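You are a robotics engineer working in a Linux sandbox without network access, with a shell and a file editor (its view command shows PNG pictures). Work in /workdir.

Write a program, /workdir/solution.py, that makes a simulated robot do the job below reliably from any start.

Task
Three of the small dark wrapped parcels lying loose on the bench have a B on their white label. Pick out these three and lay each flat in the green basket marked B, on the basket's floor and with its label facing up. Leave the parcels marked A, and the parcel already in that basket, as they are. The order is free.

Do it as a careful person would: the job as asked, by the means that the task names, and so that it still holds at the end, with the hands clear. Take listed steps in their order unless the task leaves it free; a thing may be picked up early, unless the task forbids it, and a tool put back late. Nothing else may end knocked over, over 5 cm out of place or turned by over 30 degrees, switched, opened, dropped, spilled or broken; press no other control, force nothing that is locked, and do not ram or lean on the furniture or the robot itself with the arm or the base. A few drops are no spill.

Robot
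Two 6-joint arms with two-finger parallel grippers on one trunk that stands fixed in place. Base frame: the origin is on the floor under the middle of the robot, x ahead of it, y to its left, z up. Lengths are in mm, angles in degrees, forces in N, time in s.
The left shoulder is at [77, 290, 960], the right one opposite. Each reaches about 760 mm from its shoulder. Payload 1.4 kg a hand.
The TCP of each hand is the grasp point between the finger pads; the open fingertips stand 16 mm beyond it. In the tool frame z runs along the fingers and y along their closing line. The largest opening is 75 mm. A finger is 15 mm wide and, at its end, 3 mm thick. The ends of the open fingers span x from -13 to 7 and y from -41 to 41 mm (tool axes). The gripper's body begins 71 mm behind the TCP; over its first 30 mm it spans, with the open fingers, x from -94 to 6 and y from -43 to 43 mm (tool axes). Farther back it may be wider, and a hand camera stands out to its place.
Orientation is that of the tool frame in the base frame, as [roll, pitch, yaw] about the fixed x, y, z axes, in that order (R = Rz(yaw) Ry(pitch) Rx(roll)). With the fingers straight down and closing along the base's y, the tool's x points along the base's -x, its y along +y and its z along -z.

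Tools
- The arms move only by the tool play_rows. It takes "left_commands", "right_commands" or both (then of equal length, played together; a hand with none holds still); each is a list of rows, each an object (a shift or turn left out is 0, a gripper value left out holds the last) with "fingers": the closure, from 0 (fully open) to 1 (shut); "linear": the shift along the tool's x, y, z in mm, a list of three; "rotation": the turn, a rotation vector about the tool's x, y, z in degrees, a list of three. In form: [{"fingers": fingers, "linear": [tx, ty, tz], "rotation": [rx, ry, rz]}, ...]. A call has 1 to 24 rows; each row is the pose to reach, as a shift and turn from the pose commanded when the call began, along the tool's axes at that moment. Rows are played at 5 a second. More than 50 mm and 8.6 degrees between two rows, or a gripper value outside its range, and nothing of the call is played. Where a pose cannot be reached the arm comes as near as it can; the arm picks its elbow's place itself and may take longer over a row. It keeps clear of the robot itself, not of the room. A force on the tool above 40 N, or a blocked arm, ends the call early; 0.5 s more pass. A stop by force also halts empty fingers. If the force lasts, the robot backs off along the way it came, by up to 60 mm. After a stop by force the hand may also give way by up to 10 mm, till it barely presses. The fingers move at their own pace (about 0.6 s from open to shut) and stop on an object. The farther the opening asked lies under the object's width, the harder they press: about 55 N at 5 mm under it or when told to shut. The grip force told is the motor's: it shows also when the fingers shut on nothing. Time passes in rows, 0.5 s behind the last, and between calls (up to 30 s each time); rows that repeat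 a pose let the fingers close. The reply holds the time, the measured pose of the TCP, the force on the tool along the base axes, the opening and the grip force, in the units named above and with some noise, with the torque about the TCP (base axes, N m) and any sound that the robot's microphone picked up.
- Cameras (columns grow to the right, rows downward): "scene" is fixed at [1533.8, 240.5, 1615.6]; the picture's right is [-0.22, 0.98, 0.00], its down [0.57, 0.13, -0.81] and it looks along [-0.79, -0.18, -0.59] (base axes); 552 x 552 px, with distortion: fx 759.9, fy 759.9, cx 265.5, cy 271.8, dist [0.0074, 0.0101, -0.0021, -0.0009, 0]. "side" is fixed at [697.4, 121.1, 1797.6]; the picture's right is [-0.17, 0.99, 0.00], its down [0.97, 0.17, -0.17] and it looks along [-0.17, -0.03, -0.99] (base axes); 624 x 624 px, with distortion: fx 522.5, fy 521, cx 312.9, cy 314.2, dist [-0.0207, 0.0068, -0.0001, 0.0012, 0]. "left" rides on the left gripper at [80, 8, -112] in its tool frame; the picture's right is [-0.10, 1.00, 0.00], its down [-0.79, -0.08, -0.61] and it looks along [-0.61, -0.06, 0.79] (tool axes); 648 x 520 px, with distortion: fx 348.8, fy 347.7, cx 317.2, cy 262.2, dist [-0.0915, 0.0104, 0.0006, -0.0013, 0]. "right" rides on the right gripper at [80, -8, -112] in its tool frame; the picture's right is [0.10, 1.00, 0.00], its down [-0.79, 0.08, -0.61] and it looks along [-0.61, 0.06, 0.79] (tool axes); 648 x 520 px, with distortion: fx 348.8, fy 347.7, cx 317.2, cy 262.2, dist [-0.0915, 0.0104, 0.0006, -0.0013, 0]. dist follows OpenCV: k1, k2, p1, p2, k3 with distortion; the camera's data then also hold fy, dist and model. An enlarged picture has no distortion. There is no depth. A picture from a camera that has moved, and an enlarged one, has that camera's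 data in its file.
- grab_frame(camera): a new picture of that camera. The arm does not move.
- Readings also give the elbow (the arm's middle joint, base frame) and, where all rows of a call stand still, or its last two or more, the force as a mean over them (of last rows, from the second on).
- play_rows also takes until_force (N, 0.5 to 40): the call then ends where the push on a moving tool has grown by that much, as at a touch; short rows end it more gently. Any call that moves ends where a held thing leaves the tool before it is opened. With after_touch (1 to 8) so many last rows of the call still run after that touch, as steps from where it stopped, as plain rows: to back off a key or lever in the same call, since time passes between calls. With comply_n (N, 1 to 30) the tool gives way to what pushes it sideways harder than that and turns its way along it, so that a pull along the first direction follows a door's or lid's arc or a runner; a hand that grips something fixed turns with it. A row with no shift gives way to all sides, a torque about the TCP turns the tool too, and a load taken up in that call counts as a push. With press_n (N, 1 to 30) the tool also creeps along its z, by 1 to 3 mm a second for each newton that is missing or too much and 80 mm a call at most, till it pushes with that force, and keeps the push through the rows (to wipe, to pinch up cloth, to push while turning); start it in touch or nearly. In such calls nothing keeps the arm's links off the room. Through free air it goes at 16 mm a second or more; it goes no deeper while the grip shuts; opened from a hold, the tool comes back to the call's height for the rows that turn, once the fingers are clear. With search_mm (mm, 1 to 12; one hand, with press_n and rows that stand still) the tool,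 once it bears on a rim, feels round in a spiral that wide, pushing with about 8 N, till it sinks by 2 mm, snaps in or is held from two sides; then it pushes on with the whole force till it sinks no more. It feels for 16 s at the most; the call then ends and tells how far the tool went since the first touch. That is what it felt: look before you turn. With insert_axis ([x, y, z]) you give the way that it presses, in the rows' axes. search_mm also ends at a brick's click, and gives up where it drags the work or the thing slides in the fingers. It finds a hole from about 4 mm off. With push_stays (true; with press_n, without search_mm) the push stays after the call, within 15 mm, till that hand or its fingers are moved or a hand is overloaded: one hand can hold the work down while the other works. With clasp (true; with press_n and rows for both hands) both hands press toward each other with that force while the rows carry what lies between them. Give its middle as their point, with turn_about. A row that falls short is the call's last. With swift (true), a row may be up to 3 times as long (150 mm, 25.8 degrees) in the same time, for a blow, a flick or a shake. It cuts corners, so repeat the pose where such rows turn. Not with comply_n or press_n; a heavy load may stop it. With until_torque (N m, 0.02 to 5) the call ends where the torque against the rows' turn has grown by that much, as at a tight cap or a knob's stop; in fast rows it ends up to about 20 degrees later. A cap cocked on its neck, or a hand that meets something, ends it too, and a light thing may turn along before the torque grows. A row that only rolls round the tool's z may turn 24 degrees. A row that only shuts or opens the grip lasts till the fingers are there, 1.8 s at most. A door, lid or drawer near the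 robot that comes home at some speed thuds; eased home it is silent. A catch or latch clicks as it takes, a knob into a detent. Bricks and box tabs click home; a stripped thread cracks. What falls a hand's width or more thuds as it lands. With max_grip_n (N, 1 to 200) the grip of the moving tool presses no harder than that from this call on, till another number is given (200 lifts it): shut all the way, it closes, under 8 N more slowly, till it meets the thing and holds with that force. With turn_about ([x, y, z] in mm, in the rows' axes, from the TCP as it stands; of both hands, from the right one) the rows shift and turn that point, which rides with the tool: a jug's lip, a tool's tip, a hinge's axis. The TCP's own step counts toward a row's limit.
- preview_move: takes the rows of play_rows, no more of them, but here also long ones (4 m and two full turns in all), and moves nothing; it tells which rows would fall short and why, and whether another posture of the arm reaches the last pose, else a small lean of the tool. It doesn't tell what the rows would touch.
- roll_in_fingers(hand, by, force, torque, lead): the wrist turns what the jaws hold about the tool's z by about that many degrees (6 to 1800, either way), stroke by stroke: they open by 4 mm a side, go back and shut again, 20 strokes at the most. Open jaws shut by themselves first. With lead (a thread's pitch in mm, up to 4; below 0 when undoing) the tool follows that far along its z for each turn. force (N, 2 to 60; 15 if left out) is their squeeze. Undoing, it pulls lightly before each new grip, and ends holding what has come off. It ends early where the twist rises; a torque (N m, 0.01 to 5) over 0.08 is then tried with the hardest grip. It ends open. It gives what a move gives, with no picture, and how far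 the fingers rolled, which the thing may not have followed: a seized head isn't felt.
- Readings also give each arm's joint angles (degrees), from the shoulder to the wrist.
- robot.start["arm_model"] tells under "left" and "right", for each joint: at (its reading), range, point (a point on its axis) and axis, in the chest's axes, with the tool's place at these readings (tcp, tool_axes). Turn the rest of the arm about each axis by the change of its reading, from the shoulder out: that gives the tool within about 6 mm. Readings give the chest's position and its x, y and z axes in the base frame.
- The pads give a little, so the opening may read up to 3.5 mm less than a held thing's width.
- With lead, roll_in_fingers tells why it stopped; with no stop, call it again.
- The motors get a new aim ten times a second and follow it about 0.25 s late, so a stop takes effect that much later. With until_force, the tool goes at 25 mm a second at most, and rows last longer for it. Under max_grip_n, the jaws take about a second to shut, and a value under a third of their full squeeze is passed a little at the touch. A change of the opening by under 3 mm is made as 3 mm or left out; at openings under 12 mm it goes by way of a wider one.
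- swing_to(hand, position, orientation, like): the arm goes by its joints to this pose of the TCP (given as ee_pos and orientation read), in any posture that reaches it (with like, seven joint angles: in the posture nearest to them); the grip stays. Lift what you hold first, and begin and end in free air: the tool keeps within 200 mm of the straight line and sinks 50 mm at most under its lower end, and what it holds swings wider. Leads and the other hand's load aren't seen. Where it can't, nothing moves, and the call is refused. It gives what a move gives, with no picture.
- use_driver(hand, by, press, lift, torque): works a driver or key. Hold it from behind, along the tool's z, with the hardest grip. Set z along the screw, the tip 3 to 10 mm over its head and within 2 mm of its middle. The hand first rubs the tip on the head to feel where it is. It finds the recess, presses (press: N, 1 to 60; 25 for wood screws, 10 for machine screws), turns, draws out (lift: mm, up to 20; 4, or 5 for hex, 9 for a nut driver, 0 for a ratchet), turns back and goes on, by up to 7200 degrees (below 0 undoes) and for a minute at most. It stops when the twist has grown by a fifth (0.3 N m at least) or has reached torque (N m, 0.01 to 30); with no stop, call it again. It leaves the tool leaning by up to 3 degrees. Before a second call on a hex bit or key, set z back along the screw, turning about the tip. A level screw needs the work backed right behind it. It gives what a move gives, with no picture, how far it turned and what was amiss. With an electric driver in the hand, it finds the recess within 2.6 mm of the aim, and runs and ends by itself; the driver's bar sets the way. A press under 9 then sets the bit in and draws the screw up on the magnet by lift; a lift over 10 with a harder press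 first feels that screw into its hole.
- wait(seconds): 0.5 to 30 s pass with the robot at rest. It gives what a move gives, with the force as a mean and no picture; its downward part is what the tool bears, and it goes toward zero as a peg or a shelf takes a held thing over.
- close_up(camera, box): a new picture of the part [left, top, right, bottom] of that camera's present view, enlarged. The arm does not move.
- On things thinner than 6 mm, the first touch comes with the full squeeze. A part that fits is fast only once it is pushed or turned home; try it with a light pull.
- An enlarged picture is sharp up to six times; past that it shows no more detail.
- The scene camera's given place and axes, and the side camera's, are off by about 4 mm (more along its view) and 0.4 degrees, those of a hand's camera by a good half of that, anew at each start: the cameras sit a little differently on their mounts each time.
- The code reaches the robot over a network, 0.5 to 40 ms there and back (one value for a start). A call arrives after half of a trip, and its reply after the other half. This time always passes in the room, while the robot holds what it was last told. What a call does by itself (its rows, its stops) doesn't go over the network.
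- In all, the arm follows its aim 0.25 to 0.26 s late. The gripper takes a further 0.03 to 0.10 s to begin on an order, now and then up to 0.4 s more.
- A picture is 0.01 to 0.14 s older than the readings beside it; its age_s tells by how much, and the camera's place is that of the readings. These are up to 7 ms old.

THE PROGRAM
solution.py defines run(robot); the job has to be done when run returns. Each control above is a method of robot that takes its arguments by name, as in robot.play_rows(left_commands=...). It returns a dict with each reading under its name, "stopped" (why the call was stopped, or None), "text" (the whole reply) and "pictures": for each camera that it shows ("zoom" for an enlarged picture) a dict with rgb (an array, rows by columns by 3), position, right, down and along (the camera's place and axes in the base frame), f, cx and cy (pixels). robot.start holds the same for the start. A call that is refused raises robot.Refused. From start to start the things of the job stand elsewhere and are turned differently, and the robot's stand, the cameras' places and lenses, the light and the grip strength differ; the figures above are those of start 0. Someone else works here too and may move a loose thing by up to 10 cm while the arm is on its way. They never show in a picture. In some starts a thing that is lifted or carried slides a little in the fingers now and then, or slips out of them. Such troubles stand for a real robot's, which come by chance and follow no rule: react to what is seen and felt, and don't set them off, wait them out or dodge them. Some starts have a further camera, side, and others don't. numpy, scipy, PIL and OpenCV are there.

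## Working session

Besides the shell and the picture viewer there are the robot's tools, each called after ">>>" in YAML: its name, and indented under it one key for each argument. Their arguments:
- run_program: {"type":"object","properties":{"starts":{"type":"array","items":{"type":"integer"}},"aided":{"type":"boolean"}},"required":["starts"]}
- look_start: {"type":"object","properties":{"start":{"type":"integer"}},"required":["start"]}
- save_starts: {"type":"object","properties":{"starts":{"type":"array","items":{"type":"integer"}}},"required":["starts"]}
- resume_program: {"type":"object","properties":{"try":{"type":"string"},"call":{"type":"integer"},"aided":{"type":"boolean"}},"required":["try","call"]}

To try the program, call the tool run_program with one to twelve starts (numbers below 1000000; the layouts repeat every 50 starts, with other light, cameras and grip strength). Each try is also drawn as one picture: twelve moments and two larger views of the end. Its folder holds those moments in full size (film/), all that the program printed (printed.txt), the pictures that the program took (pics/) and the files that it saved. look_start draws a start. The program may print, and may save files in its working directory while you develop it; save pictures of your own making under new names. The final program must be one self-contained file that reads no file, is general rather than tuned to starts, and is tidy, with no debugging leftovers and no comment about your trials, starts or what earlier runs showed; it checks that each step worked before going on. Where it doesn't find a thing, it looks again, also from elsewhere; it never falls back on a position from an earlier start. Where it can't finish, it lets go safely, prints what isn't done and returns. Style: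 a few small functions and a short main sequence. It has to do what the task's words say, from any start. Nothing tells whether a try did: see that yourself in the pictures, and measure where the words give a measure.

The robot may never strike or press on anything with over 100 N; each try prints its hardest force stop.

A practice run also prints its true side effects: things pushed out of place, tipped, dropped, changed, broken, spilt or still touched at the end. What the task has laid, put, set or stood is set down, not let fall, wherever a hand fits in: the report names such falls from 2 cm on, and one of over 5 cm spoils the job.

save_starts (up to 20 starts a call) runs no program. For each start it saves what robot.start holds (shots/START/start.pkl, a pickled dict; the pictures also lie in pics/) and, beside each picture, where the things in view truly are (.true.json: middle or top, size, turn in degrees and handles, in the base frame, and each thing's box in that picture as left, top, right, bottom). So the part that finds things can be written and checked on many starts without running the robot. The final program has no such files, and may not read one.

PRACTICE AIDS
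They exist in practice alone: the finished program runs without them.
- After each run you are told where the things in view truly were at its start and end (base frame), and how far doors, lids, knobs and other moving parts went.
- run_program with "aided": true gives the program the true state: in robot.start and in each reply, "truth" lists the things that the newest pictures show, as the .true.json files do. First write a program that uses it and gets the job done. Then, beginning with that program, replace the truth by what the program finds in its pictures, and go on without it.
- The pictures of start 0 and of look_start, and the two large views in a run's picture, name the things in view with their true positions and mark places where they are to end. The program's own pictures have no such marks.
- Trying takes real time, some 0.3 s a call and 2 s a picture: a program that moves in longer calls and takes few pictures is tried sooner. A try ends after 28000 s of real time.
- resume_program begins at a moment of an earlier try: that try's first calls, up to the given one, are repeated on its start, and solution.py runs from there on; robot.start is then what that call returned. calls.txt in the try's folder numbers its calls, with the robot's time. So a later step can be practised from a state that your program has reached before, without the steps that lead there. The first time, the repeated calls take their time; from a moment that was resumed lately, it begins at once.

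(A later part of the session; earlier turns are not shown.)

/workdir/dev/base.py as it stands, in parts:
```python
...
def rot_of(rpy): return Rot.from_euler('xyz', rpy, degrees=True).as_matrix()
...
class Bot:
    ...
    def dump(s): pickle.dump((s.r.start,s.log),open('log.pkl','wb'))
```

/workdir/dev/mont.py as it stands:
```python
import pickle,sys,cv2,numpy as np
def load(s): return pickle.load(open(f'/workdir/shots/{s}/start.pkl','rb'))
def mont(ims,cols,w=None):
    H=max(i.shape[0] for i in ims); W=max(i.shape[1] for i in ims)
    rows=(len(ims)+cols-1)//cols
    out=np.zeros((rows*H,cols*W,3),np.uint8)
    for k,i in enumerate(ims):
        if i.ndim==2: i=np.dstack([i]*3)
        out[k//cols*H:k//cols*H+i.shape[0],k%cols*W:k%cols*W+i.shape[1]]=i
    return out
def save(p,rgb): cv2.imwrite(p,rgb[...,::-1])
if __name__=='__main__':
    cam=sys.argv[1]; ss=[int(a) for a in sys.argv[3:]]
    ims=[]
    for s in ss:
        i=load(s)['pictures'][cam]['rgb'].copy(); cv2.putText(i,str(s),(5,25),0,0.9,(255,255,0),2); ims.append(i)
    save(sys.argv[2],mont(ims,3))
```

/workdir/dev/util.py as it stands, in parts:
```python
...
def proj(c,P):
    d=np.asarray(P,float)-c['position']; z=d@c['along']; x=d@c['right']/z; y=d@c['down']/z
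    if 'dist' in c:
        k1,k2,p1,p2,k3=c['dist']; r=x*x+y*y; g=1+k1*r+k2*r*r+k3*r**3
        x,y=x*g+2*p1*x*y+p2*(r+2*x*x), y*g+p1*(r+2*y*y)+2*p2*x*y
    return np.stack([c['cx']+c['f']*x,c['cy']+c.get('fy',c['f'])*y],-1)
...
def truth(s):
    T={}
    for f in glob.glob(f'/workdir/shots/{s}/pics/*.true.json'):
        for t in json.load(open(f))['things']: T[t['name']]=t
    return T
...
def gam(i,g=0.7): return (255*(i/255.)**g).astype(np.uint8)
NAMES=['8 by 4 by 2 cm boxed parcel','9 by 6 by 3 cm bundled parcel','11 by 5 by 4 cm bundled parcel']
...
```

View /workdir/view/a.png

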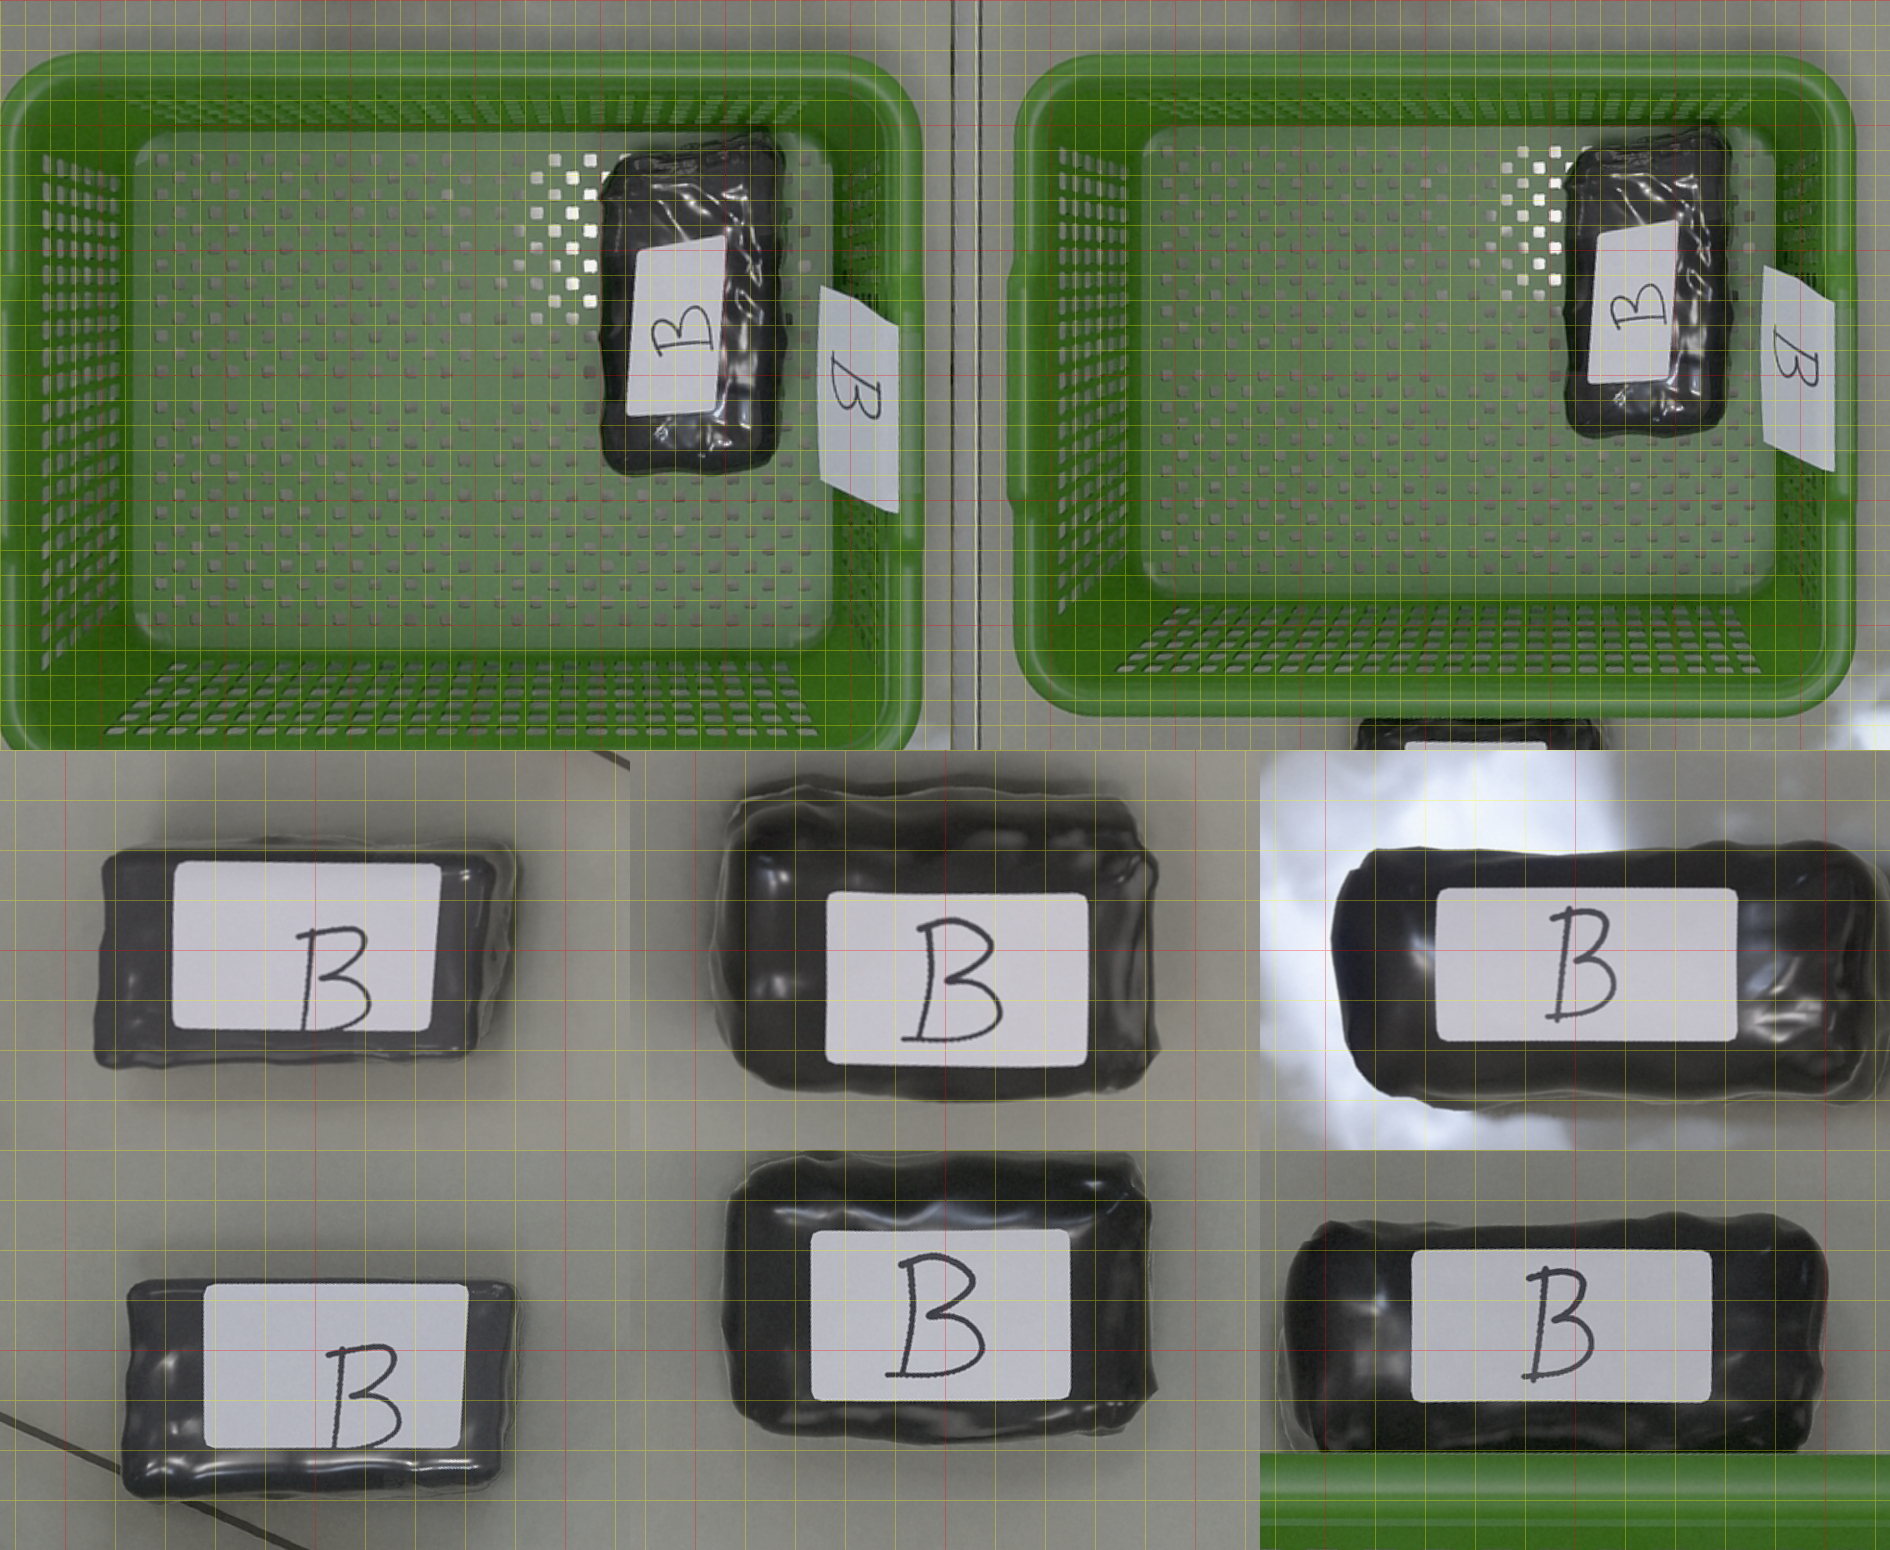

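```bash
cd /workdir; mkdir -p src
cat > dev/v0.py <<'E'
import numpy as np, cv2
from scipy.optimize import least_squares
from scipy.spatial.transform import Rotation
from scipy.ndimage import map_coordinates
BENCH=750.
def turn(v): return Rotation.from_rotvec(v,degrees=True).as_matrix()
def unit(v): return v/np.linalg.norm(v,axis=-1,keepdims=True)
class View:
    def __init__(s,pic):
        s.K=np.array([[pic['f'],0,pic['cx']],[0,pic.get('fy',pic['f']),pic['cy']],[0,0,1.]])
        s.rgb=pic['rgb']
        if 'dist' in pic: s.rgb=cv2.undistort(s.rgb,s.K,np.array(pic['dist'],float))
        s.grey=cv2.cvtColor(s.rgb,cv2.COLOR_RGB2GRAY).astype(np.float32)
        s.p=np.array(pic['position'],float); s.R=np.column_stack([pic['right'],pic['down'],pic['along']])
        r,g,b=cv2.GaussianBlur(s.rgb,(0,0),0.8).astype(np.float32).transpose(2,0,1)
        s.green=(g-np.maximum(r,b))/(g+12)
    def project(s,P):
        q=(np.asarray(P)-s.p)@s.R@s.K.T
        return q[...,:2]/np.maximum(q[...,2:],1)
    def rays(s,px):
        px=np.asarray(px,float)
        return np.concatenate([px,np.ones(px.shape[:-1]+(1,))],-1)@np.linalg.inv(s.K).T@s.R.T
    def cast(s,px,z):
        d=s.rays(px); return s.p+d*(z-s.p[2])/np.minimum(d[...,2:],-1e-3)
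def sample(im,px): return map_coordinates(im,[px[...,1],px[...,0]],order=1,mode='nearest')
def sharpen_quad(grey,q):
    lines=[]; good=[]
    for a,b in zip(q,np.roll(q,-1,0)):
        n=unit(np.array([b[1]-a[1],a[0]-b[0]])); n*=np.sign(n@(a-q.mean(0)))
        w=2.5+0.04*np.linalg.norm(b-a)
        t=np.linspace(-w,w,25); P=np.linspace(a,b,26)[3:-3]
        prof=sample(grey,P[:,None]+t[:,None]*n)
        hi=np.percentile(prof[:,:6].max(1),50); lo=prof[:,-8:].min(1)
        ok=(lo<0.62*hi)&(prof[:,:6].max(1)>0.8*hi)
        good.append(ok.mean())
        if ok.sum()<5: lines.append(np.r_[n,-n@a]); continue
        d=np.clip(-np.diff(prof,axis=1),0,None); d=np.clip(d-0.5*d.max(1,keepdims=True),0,None)+1e-9
        E=P+((d*(t[1:]+t[:-1])/2).sum(1)/d.sum(1))[:,None]*n
        vx,vy,x,y=cv2.fitLine(E[ok].astype(np.float32),cv2.DIST_HUBER,0.4,0.01,0.01).ravel()
        lines.append(np.array([vy,-vx,vx*y-vy*x]))
    c=np.cross(np.roll(lines,1,0),lines)
    return c[:,:2]/(c[:,2:]+1e-12),good
def find_labels(v,z=783):
    g=cv2.GaussianBlur(v.grey,(0,0),0.6); out=[]
    for th in np.geomspace(55,215,12):
        cs,hier=cv2.findContours((g>th).astype(np.uint8),cv2.RETR_CCOMP,cv2.CHAIN_APPROX_SIMPLE)
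        for c,h in zip(cs,hier[0] if cs else []):
            A=cv2.contourArea(c)
            if h[3]>=0 or A<60 or A>0.3*g.size: continue
            hull=cv2.convexHull(c); Ah=cv2.contourArea(hull)
            if A<0.65*Ah or len(hull)<4: continue
            q=cv2.approxPolyN(hull,4).reshape(-1,2).astype(float)
            if len(q)!=4 or Ah<0.88*cv2.contourArea(q.astype(np.float32)): continue
            P=v.cast(q,z); e=np.linalg.norm(P-np.roll(P,1,0),axis=1)
            if e.min()<12 or e.max()>110: continue
            q,good=sharpen_quad(v.grey,q); q,good=sharpen_quad(v.grey,q)
            if min(good)<0.3 or np.mean(good)<0.65: continue
            if any(np.linalg.norm(o.mean(0)-q.mean(0))<0.4*np.sqrt(A) for o in out): continue
            out.append(q)
    return out
def ring(a,b,r,z,n=7):
    t=np.radians((np.arange(4)[:,None]*90+np.linspace(0,90,n)).ravel()); k=np.repeat([[1,1],[-1,1],[-1,-1],[1,-1]],n,0)
    return np.column_stack([k*[a-r,b-r]+r*np.column_stack([np.cos(t),np.sin(t)]),np.full(len(t),z)])
BASKET=np.vstack([ring(141.5,105.5,17,750.5),ring(168,132,33,838),ring(168,132,33,843),ring(165.5,129.5,31,847.5),ring(161,125,27,849.5)])
def outline_gap(v,model,px):
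    """signed distance (px) of pixels from the convex outline of model points"""
    d=(model-v.p)@v.R; u=v.project(model[d[:,2]>15])
    H=u[cv2.convexHull(u.astype(np.float32),returnPoints=False).ravel()]
    e=np.roll(H,-1,0)-H; n=unit(np.column_stack([e[:,1],-e[:,0]]))
    return (px@n.T-(H*n).sum(1)).max(1)
def basket_edge(v):
    m=(v.green>0.13).astype(np.uint8); m=cv2.morphologyEx(m,cv2.MORPH_OPEN,np.ones((3,3),np.uint8))
    cs,_=cv2.findContours(m,cv2.RETR_EXTERNAL,cv2.CHAIN_APPROX_NONE)
    cs=[c[:,0] for c in cs if cv2.contourArea(c)>400]
    if not cs: return np.zeros((0,2))
    P=np.vstack(cs)[::4].astype(float); H,W=m.shape
    s=cv2.GaussianBlur(m.astype(np.float32),(0,0),2); n=-unit(np.column_stack([sample(cv2.Sobel(s,-1,1,0),P),sample(cv2.Sobel(s,-1,0,1),P)])+1e-9)
    lit=np.median(v.grey[m>0])
    ok=(P.min(1)>5)&(P[:,0]<W-6)&(P[:,1]<H-6)&(sample(v.grey,P+4*n)>0.9*lit)&(sample(v.green,P+9*n)<0.1)
    return P[ok]
E
cat > dev/err.py <<'E'
import sys; sys.path.insert(0,'dev')
from util import *
from v0 import *
import copy
LAB={NAMES[0]:(52,33,0,4),NAMES[1]:(52,34,1,-1),NAMES[2]:(60,30.5,0,1)}
def labpts(t):
    L,W,ox,oy=LAB[t['name']]
    return (np.array([[1,1,0],[-1,1,0],[-1,-1,0],[1,-1,0]])*[L/2,W/2,0]+[ox,oy,t['size'][2]/2-.5])@turn([0,0,t['yaw']]).T+t['centre']
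def shifted(v,x,about):
    w=copy.copy(v); R=turn(x[3:]); w.p=about+R@(v.p-about)+x[:3]; w.R=R@v.R; return w
def fit(v,T,about):
    B=BASKET+[*T['basket']['centre'][:2],0]; E=basket_edge(v); Q=find_labels(v)
    P=np.vstack([labpts(T[n]) for n in NAMES]); x=np.zeros(6)
    for sc,gate in ((15,70),(5,30),(1.5,8),(1,4)):
        w=shifted(v,x,about); e=E[np.abs(outline_gap(w,B,E))<gate] if len(E) else E
        pairs=[]
        for q in Q:
            for k in range(3):
                u=w.project(P[4*k:4*k+4]); d=np.linalg.norm(u.mean(0)-q.mean(0))
                if d<gate+10:
                    idx=np.linalg.norm((u-u.mean(0))[:,None]-(q-q.mean(0)),axis=2).argmin(1); pairs+=[(P[4*k+i],q[idx[i]]) for i in range(4)]
        def res(x):
            w=shifted(v,x,about)
            return np.r_[outline_gap(w,B,e)*0.5 if len(e) else [],np.ravel([w.project(a)-b for a,b in pairs]),x[:3]/30,x[3:]/15]
        r=least_squares(res,x,loss='cauchy',f_scale=sc); x=r.x
    sd=np.sqrt(np.diag(np.linalg.inv(r.jac.T@r.jac)))
    im=gam(v.rgb); w=shifted(v,x,about)
    for p in E: cv2.circle(im,tuple(np.int32(p)),1,(255,0,0),-1)
    for p in e: cv2.circle(im,tuple(np.int32(p)),1,(255,255,0),-1)
    for q in Q: cv2.polylines(im,[np.int32(q*8)],True,(0,0,255),1,cv2.LINE_AA,3)
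    for k in range(3): cv2.polylines(im,[np.int32(w.project(P[4*k:4*k+4])*8)],True,(255,0,255),1,cv2.LINE_AA,3)
    d=(B-w.p)@w.R; cv2.polylines(im,[cv2.convexHull(np.int32(w.project(B[d[:,2]>15])))],True,(255,0,255),1,cv2.LINE_AA)
    return x,sd,len(e),len(pairs)//4,im
if __name__=='__main__':
  D={}
  for s in (1,2,5,28):
    st,log=pickle.load(open(f'runs/004_start{s}/log.pkl','rb')); T=truth(s); ims=[]
    for n,k,r in log:
        if n=='play_rows': last=r
        if n=='grab_frame' and k['camera'] in('left','right'):
            h=k['camera']; v=View(r['pictures'][h]); p=np.array(last[h+'_ee_pos']); R=rot_of(last[h+'_orientation'])
            x,sd,ne,nl,im=fit(v,T,p); ims.append(im)
            D.setdefault((s,h),[]).append((p,R,np.array(last[h+'_joint angles']),x,sd))
            if s in(1,2): print(s,h,p.round(),'err',x,'tool',R.T@x[:3],R.T@x[3:],'sd',sd.max().round(1),ne,nl)
    if s==1: save('view/a.png',mont(ims[:9],3))
  pickle.dump(D,open('dev/errs.pkl','wb'))
E
time python3 dev/err.py
```

```text
1 left [401. 201. 962.] err [-38.6  -1.9  14.1   3.7  -2.7   4.5] tool [ 32.7 -14.4 -20.4] [-5.2 -1.3 -3.6] sd 3.2 120 2
1 left [450. 102. 951.] err [2.  4.5 0.9 1.9 3.3 2. ] tool [-0.5  4.9 -0.8] [-1.1  3.7 -1.7] sd 0.6 191 1
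1 left [517.  76. 950.] err [ 2.1  2.4 -1.3  1.7  3.7  1.6] tool [-0.4  3.   1.6] [-1.   4.  -1.4] sd 6.8 110 0
1 left [525.  83. 950.] err [-8.4  8.4 -7.3  1.2  0.9  1.1] tool [ 7.7 10.8  4.5] [-1.8  0.4 -0.4] sd 2.9 96 1
1 left [518.  78. 950.] err [-0.6  9.9 -1.7  1.4  4.   1.7] tool [ 8.8  4.5 -2.2] [ 1.8  3.3 -2.7] sd 1.0 194 0
1 left [506.  29. 932.] err [ 46.9 -54.4  66.5  29.7  11.8  -7.8] tool [-81.3  38.  -39.1] [ 9.  31.1  5.7] sd 4.2 125 0
1 left [523.  32. 916.] err [ 0.   6.2 -4.   2.   3.8  1.7] tool [4.8 5.4 1.7] [-0.8  4.3 -1.6] sd 4.4 137 0
1 left [547. 250. 908.] err [-10.8  -2.1   2.4   2.1   2.2   3. ] tool [ 7.  -7.1 -5.3] [-1.8  3.  -2.5] sd 2.0 96 1
1 left [452. 251. 894.] err [-7.1  2.3  3.6  2.7  1.5  2.4] tool [ 4.6 -6.  -3.5] [ 0.5  3.  -2.4] sd 1.4 71 2
1 left [449. 297. 906.] err [-46.3   0.5   3.2  -0.1  -4.3   7.5] tool [46.3 -0.6 -3.7] [-0.1 -4.3 -7.5] sd 16.6 71 0
1 left [404. 202. 953.] err [-47.8  -7.1  24.1   6.1  -4.1   5.2] tool [ 38.7 -21.9 -30.6] [-7.9 -1.9 -4.1] sd 4.5 125 0
1 right [ 398. -203.  962.] err [-5.8  6.3  2.9  0.3 -6.1  5.4] tool [ 2.8  7.8 -3.5] [ 0.7 -5.8 -5.6] sd 2.1 133 1
1 right [ 450. -101.  951.] err [-0.7 10.3 11.   0.2 -4.5  5.4] tool [-5.8 10.  -9.8] [-0.1 -4.2 -5.6] sd 0.9 172 1
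1 right [520. -74. 951.] err [-1.5 10.6 13.7 -0.6 -4.5  5.4] tool [ -7.8  10.4 -11.5] [-0.4 -4.1 -5.8] sd 3.2 127 0
1 right [522. -83. 950.] err [-4.4  6.   8.3 -0.1 -3.5  4.9] tool [  2.1   4.1 -10.1] [-3.1 -3.3 -4. ] sd 1.5 110 1
1 right [520. -79. 951.] err [ 5.5  8.7 12.7  0.4 -5.5  5.7] tool [-14.7  -0.5  -7.1] [ 1.7 -3.1 -7.1] sd 3.2 128 0
1 right [502. -32. 928.] err [167.1 118.6 -37.7 -23.   35.9  40.3] tool [-126.1 -142.2   85.4] [-42.8  29.3 -27.4] sd 3.0 138 0
1 right [530. -29. 920.] err [-1.9 11.  15.2 -1.5 -5.5  4.3] tool [-11.8  10.5 -10.4] [ 1.  -3.9 -5.9] sd 23.4 107 0
1 right [ 548. -249.  911.] err [-1.3 -6.8 10.4 -0.1 -5.5  5.2] tool [  0.4  -5.4 -11.3] [ 0.7 -4.8 -5.8] sd 4.6 105 0
1 right [ 450. -252.  893.] err [  1.  -13.8 -34.6  13.9  -5.4   4.4] tool [12.7 -6.1 34.6] [  0.4 -14.8  -4.6] sd 2.4 71 1
1 right [ 449. -298.  904.] err [ 0.1  2.1 -5.7  1.1 -6.3  6.2] tool [-0.1  2.1  5.7] [-1.1 -6.3 -6.2] sd 2.0 84 1
1 right [ 404. -200.  956.] err [-4.9  5.2  3.8  0.6 -5.7  5.3] tool [ 2.2  6.5 -4.2] [ 0.4 -5.6 -5.5] sd 2.0 139 1
2 left [401. 203. 961.] err [ 3.6  8.4 -1.9 -3.1 -0.  -1. ] tool [-0.3  9.2  2. ] [ 3.1 -1.   0.5] sd 1.0 139 2
2 left [451. 100. 951.] err [ 3.4 -1.1  2.2 -1.4  0.3 -1. ] tool [-4.   0.1 -1.2] [ 1.6 -0.2  0.6] sd 1.7 150 0
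2 left [519.  76. 951.] err [ 2.4 -1.3  1.7 -1.3  0.1 -1.3] tool [-3.2 -0.4 -0.4] [ 1.7 -0.3  0.6] sd 4.2 117 0
2 left [522.  83. 951.] err [-1.4  3.9 -3.6 -1.5 -1.  -1.5] tool [1.5 4.2 3.3] [ 2.2 -0.4  0.6] sd 19.2 104 0
2 left [519.  79. 951.] err [ 6.5  3.9  1.7 -2.1  0.3 -1.6] tool [-0.7  7.6 -1.5] [ 1.9 -1.7  0.9] sd 1.9 113 1
2 left [501.  32. 929.] err [  0.4 -17.6  -2.   -0.8  -0.3  -0.6] tool [-15.7  -2.7   7.7] [ 0.1 -0.8  0.7] sd 2.1 81 1
2 left [528.  29. 919.] err [30.2 -3.1  7.1  1.5  5.9 -1.3] tool [-26.9  12.8   9.1] [2.1 5.9 0.1] sd 22.0 97 0
2 left [549. 251. 910.] err [  37.7  -29.8 -107.4  -22.6    1.2   -3.9] tool [ -5.2  -8.7 117.2] [ 20.4 -10.   -3.8] sd 16.6 83 0
2 left [450. 249. 894.] err [  -4.5  -48.8 -105.7  -20.     0.5   -1.4] tool [-44.1 -19.1 106.2] [  7.4 -18.6   1.8] sd 5.9 70 2
2 left [450. 299. 905.] err [ 31.4   2.1 -22.1  -5.2   7.   -7.3] tool [-31.1   2.4  22.5] [5.4 6.9 7.3] sd 4.3 61 1
2 left [401. 201. 956.] err [ 3.5  7.7 -2.1 -3.1  0.  -1. ] tool [-0.4  8.5  2.2] [ 3.1 -1.   0.5] sd 1.0 134 2
2 right [ 404. -203.  963.] err [ 2.9 -5.7  6.9  2.   3.5 -4.2] tool [-2.  -6.4 -6.6] [-2.3  2.6  4.7] sd 2.2 168 2
2 right [450. -98. 952.] err [ 0.2 -1.6  1.   1.5  3.  -4.7] tool [ 0.1 -1.6 -1. ] [-1.1  2.3  5.2] sd 1.2 165 1
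2 right [520. -79. 951.] err [ 0.7 -2.3 -2.7  2.8  3.3 -3.7] tool [ 1.3 -2.4  2.4] [-1.9  2.2  5. ] sd 2.8 137 0
2 right [521. -83. 950.] err [ 72.6  83.5  37.7 -13.7  23.3 -22.4] tool [-52.1 103.4 -16.4] [28.4 17.2 11.5] sd 4.9 116 0
2 right [519. -79. 950.] err [ 3.1 -2.3 -3.   2.5  5.  -3.7] tool [ 1.6 -3.8  2.6] [-3.5  0.4  5.7] sd 1.1 180 0
2 right [501. -30. 926.] err [ 79.3  30.5  19.3 -14.5  17.1  11.6] tool [-48.1 -72.5  -3.5] [-17.3  17.4  -5.9] sd 3.0 135 0
2 right [529. -31. 923.] err [-23.4  42.7 -21.7  -1.1  -3.7 -14.7] tool [10.6 48.6 18.9] [10.5 -2.6 10.7] sd 2.0 158 0
2 right [ 551. -249.  908.] err [-15.2 -10.9   6.    3.4   2.6  -4.9] tool [ 15.1  -2.1 -12.4] [-2.1  0.6  6.1] sd 9.7 71 0
2 right [ 448. -249.  894.] err [-38.4 -73.    0.   13.    8.2  -0.5] tool [81.7 11.2 -0. ] [-12.1  -9.4   0.3] sd 29.9 29 0
2 right [ 451. -301.  906.] err [-63.4  31.9  -8.7  -3.4 -15.6 -14.9] tool [63.1 32.8  7.4] [  3.9 -15.5  14.9] sd 13.7 95 0
2 right [ 401. -200.  955.] err [ 2.3 -7.2  1.9  2.6  2.9 -4.2] tool [-0.1 -7.6 -1.9] [-2.7  1.9  4.7] sd 1.5 164 1
real	0m11.887s
user	0m11.838s
sys	0m0.539s
```

View /workdir/view/a.png

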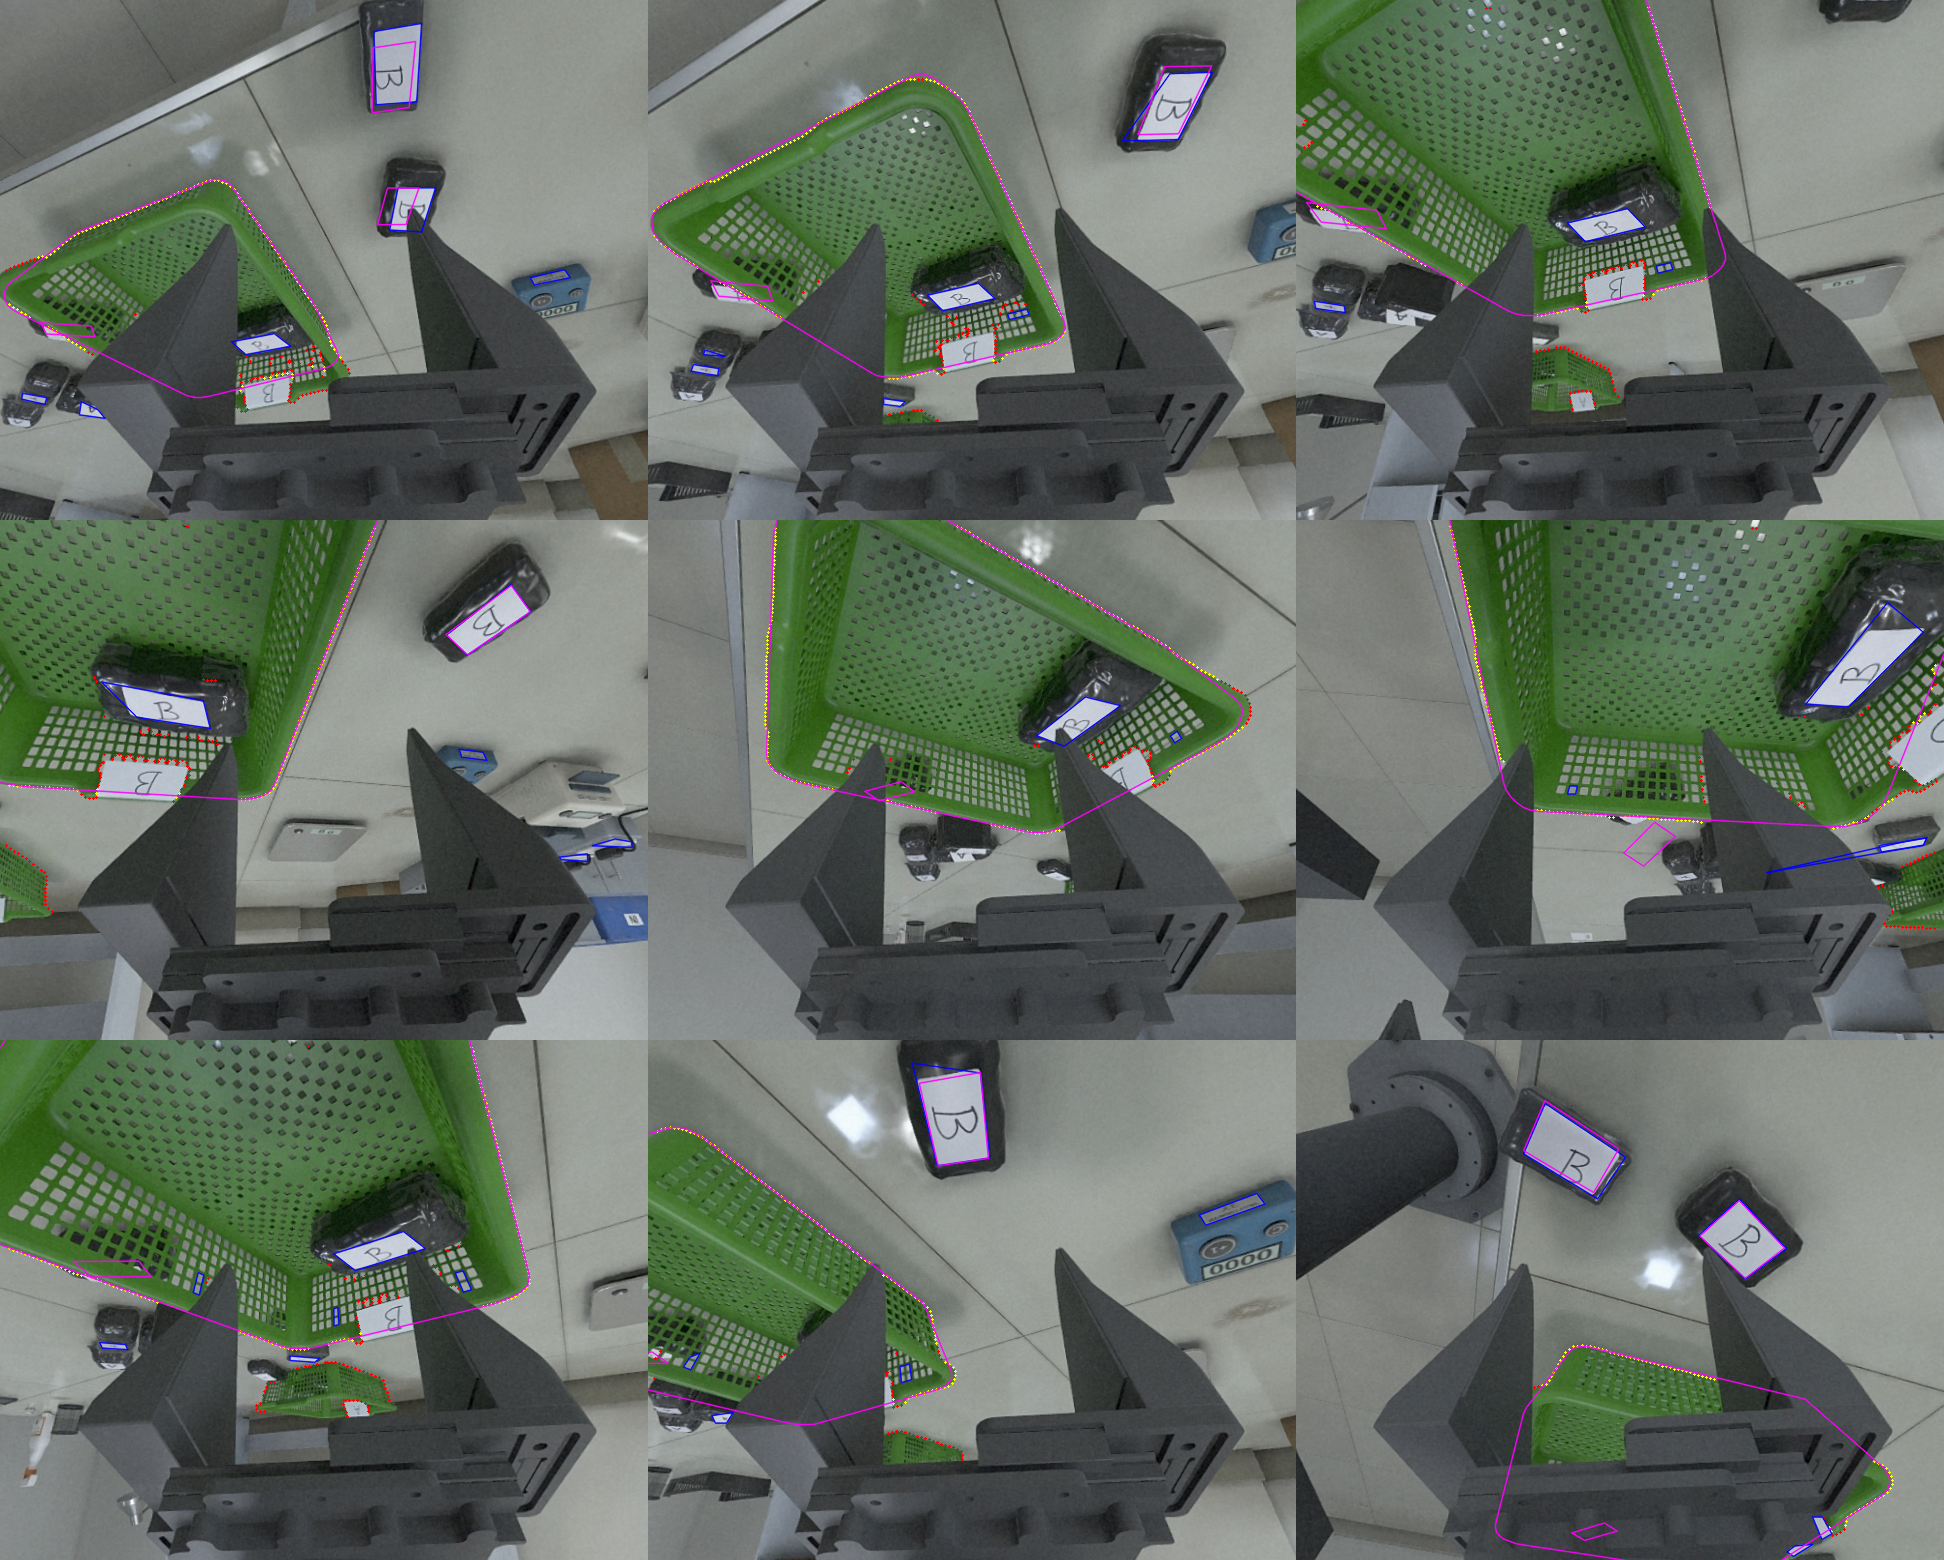

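```bash
cd /workdir; cat > dev/kin.py <<'E'
from v0 import *
class Kin:
    def __init__(s,m,chest=(0,0,960.)):
        k=[0,1,3,4,5,6]
        s.at=np.array(m['at'])[k]; s.pt=np.array(m['point'])[k]+chest; s.ax=unit(np.array(m['axis'])[k]); s.tcp=np.array(m['tcp'])+chest; s.R=Rotation.from_matrix(np.array(m['tool_axes']).T).as_matrix()
    def fk(s,q):
        p=s.tcp.copy(); R=s.R.copy()
        for i in range(5,-1,-1):
            T=turn(s.ax[i]*(q[i]-s.at[i])); p=s.pt[i]+T@(p-s.pt[i]); R=T@R
        return p,R
E
python3 - <<'E'
import re
s=open('dev/v0.py').read()
a=s.index('def sharpen_quad'); b=s.index('def ring')
s=s[:a]+'''def sharpen_quad(grey,q):
    lines=[]; good=[]
    white=np.percentile(sample(grey,q.mean(0)+np.linspace(.2,.8,6)[:,None,None]*(np.vstack([q,(q+np.roll(q,1,0))/2])-q.mean(0))),65)
    for a,b in zip(q,np.roll(q,-1,0)):
        n=unit(np.array([b[1]-a[1],a[0]-b[0]])); n*=np.sign(n@(a-q.mean(0)))
        w=2.5+0.03*np.linalg.norm(b-a)
        t=np.linspace(-w,w,25); P=np.linspace(a,b,26)[2:-2]
        prof=sample(grey,P[:,None]+t[:,None]*n)
        ok=(prof[:,-8:].min(1)<0.62*white)&(prof[:,:6].max(1)>0.85*white)
        if ok.sum()<5: return q,0
        d=np.clip(-np.diff(prof,axis=1),0,None); d=np.clip(d-0.5*d.max(1,keepdims=True),0,None)+1e-9
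        E=P+((d*(t[1:]+t[:-1])/2).sum(1)/d.sum(1))[:,None]*n
        vx,vy,x,y=cv2.fitLine(E[ok].astype(np.float32),cv2.DIST_HUBER,0.4,0.01,0.01).ravel()
        lines.append(np.array([vy,-vx,vx*y-vy*x]))
        good.append(np.mean(ok&(np.abs(E@lines[-1][:2]+lines[-1][2])<0.25*w)))
    c=np.cross(np.roll(lines,1,0),lines)
    return c[:,:2]/(c[:,2:]+1e-12),(min(good)+np.mean(good))/2
def find_labels(v,z=783):
    g=cv2.GaussianBlur(v.grey,(0,0),0.6); out=[]
    for th in np.geomspace(55,215,14):
        cs,hier=cv2.findContours((g>th).astype(np.uint8),cv2.RETR_CCOMP,cv2.CHAIN_APPROX_SIMPLE)
        for c,h in zip(cs,hier[0] if cs else []):
            A=cv2.contourArea(c)
            if h[3]>=0 or A<60 or A>0.3*g.size: continue
            hull=cv2.convexHull(c); Ah=cv2.contourArea(hull)
            if A<0.65*Ah or len(hull)<4: continue
            q=cv2.approxPolyN(hull,4).reshape(-1,2).astype(float)
            if len(q)!=4 or Ah<0.88*cv2.contourArea(q.astype(np.float32)): continue
            P=v.cast(q,z); e=np.linalg.norm(P-np.roll(P,1,0),axis=1)
            if e.min()<12 or e.max()>110: continue
            q,good=sharpen_quad(v.grey,q)
            if good>0.3: q,good=sharpen_quad(v.grey,q)
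            if good>0.55: out.append((good,q))
    keep=[]
    for good,q in sorted(out,key=lambda o:-o[0]):
        if all(cv2.pointPolygonTest(k.astype(np.float32),q.mean(0),False)<0 for k in keep): keep.append(q)
    return keep
'''+s[b:]
open('dev/v0.py','w').write(s)
E
cat > dev/err2.py <<'E'
from err import *
from kin import *
for s in (1,2,5,28):
    st,log=pickle.load(open(f'runs/004_start{s}/log.pkl','rb')); T=truth(s)
    B=BASKET+[*T['basket']['centre'][:2],0]; P=np.vstack([labpts(T[n]) for n in NAMES])
    for h in('left','right'):
        K=Kin(st['arm_model'][h]); V=[]
        for n,k,r in log:
            if n=='play_rows': last=r
            if n=='grab_frame' and k['camera']==h:
                v=View(r['pictures'][h]); p=np.array(last[h+'_ee_pos']); R=rot_of(last[h+'_orientation']); q=np.array(last[h+'_joint angles'])[[0,1,3,4,5,6]]
                V.append((v,p,R,q,basket_edge(v),find_labels(v)))
        if s==1: print('fk diff',np.array([K.fk(q)[0]-p for v,p,R,q,_,_ in V]).std(0),np.array([K.fk(q)[0]-p for v,p,R,q,_,_ in V]).mean(0))
        for mode,sig in(('tool',np.r_[[8]*3,[5]*3,[.001]*6]),('joint',np.r_[[2]*3,[.3]*3,[4]*6]),('both',np.r_[[4]*3,[4]*3,[1]*6])):
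            def err(x,p,R,q):
                p0,R0=K.fk(q); p1,R1=K.fk(q+x[6:])
                return np.r_[p1-p0+R@x[:3],Rotation.from_matrix(R1@turn(x[3:6])@R0.T).as_rotvec(degrees=True)]
            x=np.zeros(12)
            for sc,gate in ((15,80),(5,35),(2,15),(1.5,10)):
                obs=[]
                for v,p,R,q,E,Q in V:
                    w=shifted(v,err(x,p,R,q),p); e=E[np.abs(outline_gap(w,B,E))<gate]; A=[];b=[]
                    for qq in Q:
                        for k in range(3):
                            u=w.project(P[4*k:4*k+4])
                            if np.linalg.norm(u.mean(0)-qq.mean(0))<gate+5 and 0.6<cv2.contourArea(np.float32(u))/cv2.contourArea(np.float32(qq))<1.6:
                                idx=np.linalg.norm((u-u.mean(0))[:,None]-(qq-qq.mean(0)),axis=2).argmin(1); A+=list(P[4*k:4*k+4]); b+=list(qq[idx])
                    obs.append((e,np.reshape(A,(-1,3)),np.reshape(b,(-1,2))))
                def one(v,p,er,o):
                    w=shifted(v,er,p); return np.r_[outline_gap(w,B,o[0])*.5,(w.project(o[1])-o[2]).ravel()]
                def res(z):
                    return np.concatenate([one(v,p,err(z*sig,p,R,q),o) for (v,p,R,q,_,_),o in zip(V,obs)]+[z])
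                r=least_squares(res,x/sig,loss='cauchy',f_scale=sc,diff_step=None,max_nfev=15); x=r.x*sig
            print(s,h,mode,x,'cost',round(r.cost),len(r.fun))
            if mode=='both':
                D=[]
                for (v,p,R,q,_,_),o in zip(V,obs):
                    e0=err(x,p,R,q); d=least_squares(lambda d:np.r_[one(v,p,e0+d,o),d[:3]/2,d[3:]/.7],np.zeros(6),loss='cauchy',f_scale=1.5).x; D.append(np.r_[d,e0[:3]+d[:3]])
                print('    per-view rest sd',np.std(D,0)[:6],'max',np.abs(D).max(0)[:6],'tcp err mean',np.mean(D,0)[6:],'max',np.abs(D).max(0)[6:])
E
time python3 dev/err2.py
```

```text
fk diff [0.2 0.3 0.2] [ 0.1  0.  -0.1]
1 left tool [ 2.2  3.4 -8.6 -0.   4.6 -2.3 -0.   0.   0.   0.   0.   0. ] cost 853 1229
1 left joint [-1.3 -2.5 -3.5 -0.1  0.6  0.1 -0.6  2.4 -3.8  4.6  0.5  1.7] cost 1073 1512
1 left both [-1.4 -3.1 -3.6 -0.1  0.7 -0.4 -0.7  2.4 -3.7  4.6  0.4  1.2] cost 1079 1513
    per-view rest sd [3.  5.5 1.  0.6 0.7 0.4] max [ 7.1 16.1  2.8  1.7  1.3  0.8] tcp err mean [-4.5  3.6  0.9] max [10.6  8.8  6.3]
fk diff [0.3 0.3 0.3] [-0.   0.1 -0. ]
1 right tool [ 8.   5.1 12.9 -0.4 -1.4 -5.9  0.  -2.4 -0.  -1.7 -0.  -0. ] cost 1089 1397
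1 right joint [11.5  4.1 19.2  0.2 -1.1 -0.1  0.4 -1.7 -3.1  0.9 -0.6 -5.5] cost 917 1408
1 right both [ 26.8 -33.5  20.1  -0.   -1.4 -55.3   0.4  -1.7  -3.    0.7  -1.   49.8] cost 911 1409
    per-view rest sd [4.6 5.2 3.5 1.  0.8 1. ] max [13.8 13.1  8.9  2.3  1.2  3.4] tcp err mean [-1.1  5.4  6.6] max [ 8.1 10.4 14.6]
2 left tool [-2.3 -0.5 -1.5  1.  -0.6  0.4  0.  -0.  -0.  -0.  -0.   0. ] cost 882 1299
2 left joint [ 1.1  3.2  3.6  0.6  0.1 -0.  -0.4 -0.1 -0.7  0.  -1.3 -0.9] cost 828 1361
2 left both [ 1.1  4.   3.6  0.7  0.1  0.8 -0.4 -0.1 -0.7  0.  -1.3 -0.1] cost 826 1361
    per-view rest sd [1.2 6.  1.2 0.6 0.3 0.2] max [ 3.8 18.1  2.3  1.1  0.6  0.5] tcp err mean [ 3.5  0.5 -0.1] max [ 6.5 18.8  2.6]
2 right tool [-1.4 -5.5  4.9 -2.9 -0.4  5.2  0.   0.   0.   1.1 -0.   0. ] cost 949 1489
2 right joint [-2.7 -9.1 -1.5 -1.5 -0.2  0.  -0.3  1.1 -0.7  1.4 -1.2  4.7] cost 705 1509
2 right both [-3.1 -5.4 -2.2 -1.4 -0.2  5.  -0.3  1.1 -0.6  1.3 -1.2 -0.2] cost 701 1509
    per-view rest sd [2.3 4.6 2.  1.3 0.2 0.3] max [ 5.2 13.   5.6  3.7  0.4  0.8] tcp err mean [ 0.7 -5.2 -3.3] max [ 4.1 13.3  9.6]
5 left tool [-0.7 -7.9  8.5 -2.4 -4.7 -3.1 -0.  -0.  -0.  -0.   0.   0. ] cost 992 966
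5 left joint [ 4.4  7.7 10.5  0.9 -0.3 -0.   1.2 -0.3 -2.8  0.9  2.1  3.2] cost 684 1120
5 left both [ 4.5  5.2 10.7  0.9 -0.4 -3.3  1.2 -0.3 -2.8  0.9  2.1 -0. ] cost 686 1122
    per-view rest sd [2.8 5.1 1.3 0.7 0.4 0.6] max [ 7.3 11.8  2.4  1.2  0.8  1.1] tcp err mean [ 6.4 -1.3  4.5] max [13.2 16.2  8.6]
5 right tool [ 0.7 -0.9 -3.7 -0.9  0.2  3.5 -0.   0.   0.   0.   0.   0. ] cost 1025 1613
5 right joint [-1.   1.8 -5.5 -0.2 -0.2  0.  -0.6  0.6 -0.8  0.8 -0.3  3.1] cost 772 1624
5 right both [-1.2  4.1 -5.7 -0.2 -0.2  3.  -0.5  0.6 -0.8  0.8 -0.3  0.1] cost 771 1624
    per-view rest sd [2.5 3.7 2.  1.3 0.5 0.6] max [8.3 9.3 6.7 4.  1.6 2.1] tcp err mean [-0.9 -0.3  5.4] max [ 5.3 13.6 11.5]
28 left tool [ 6.7  1.3 -2.3  0.7 -0.5  1.4  0.  -0.6  0.  -0.9 -0.   0. ] cost 1022 1441
28 left joint [ 5.6 -1.8 -0.9  0.1 -0.4  0.1 -0.5 -1.3  1.3 -1.7 -0.8 -1.4] cost 971 1446
28 left both [ 5.7 -0.6 -1.1  0.1 -0.5  1.8 -0.5 -1.3  1.3 -1.7 -0.8  0.3] cost 1009 1455
    per-view rest sd [5.2 5.8 2.2 0.7 0.8 1.1] max [11.8 17.1  4.4  1.1  1.5  2.7] tcp err mean [-4.7  0.5  5. ] max [14.5 12.2  7.9]
28 right tool [-3.3 -4.2  9.5 -1.4  0.3  0.6 -0.   0.  -0.   6.3  0.  -0. ] cost 1012 1273
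28 right joint [ -8.8 -13.6 -16.3  -0.8  -0.3  -0.3   1.6   5.8  -5.5   8.    1.5   2.2] cost 1034 1457
28 right both [  2.3 -42.3 -13.7  -1.7   0.7 -42.1   1.3   5.7  -6.    8.3   1.8  43.4] cost 988 1460
    per-view rest sd [5.2 4.1 4.6 1.5 1.3 0.4] max [10.6 12.9 13.4  3.7  2.7  0.8] tcp err mean [-7.9 -9.  -1.6] max [21.4 18.3 17.4]
real	0m37.175s
user	1m6.990s
sys	0m0.516s
```

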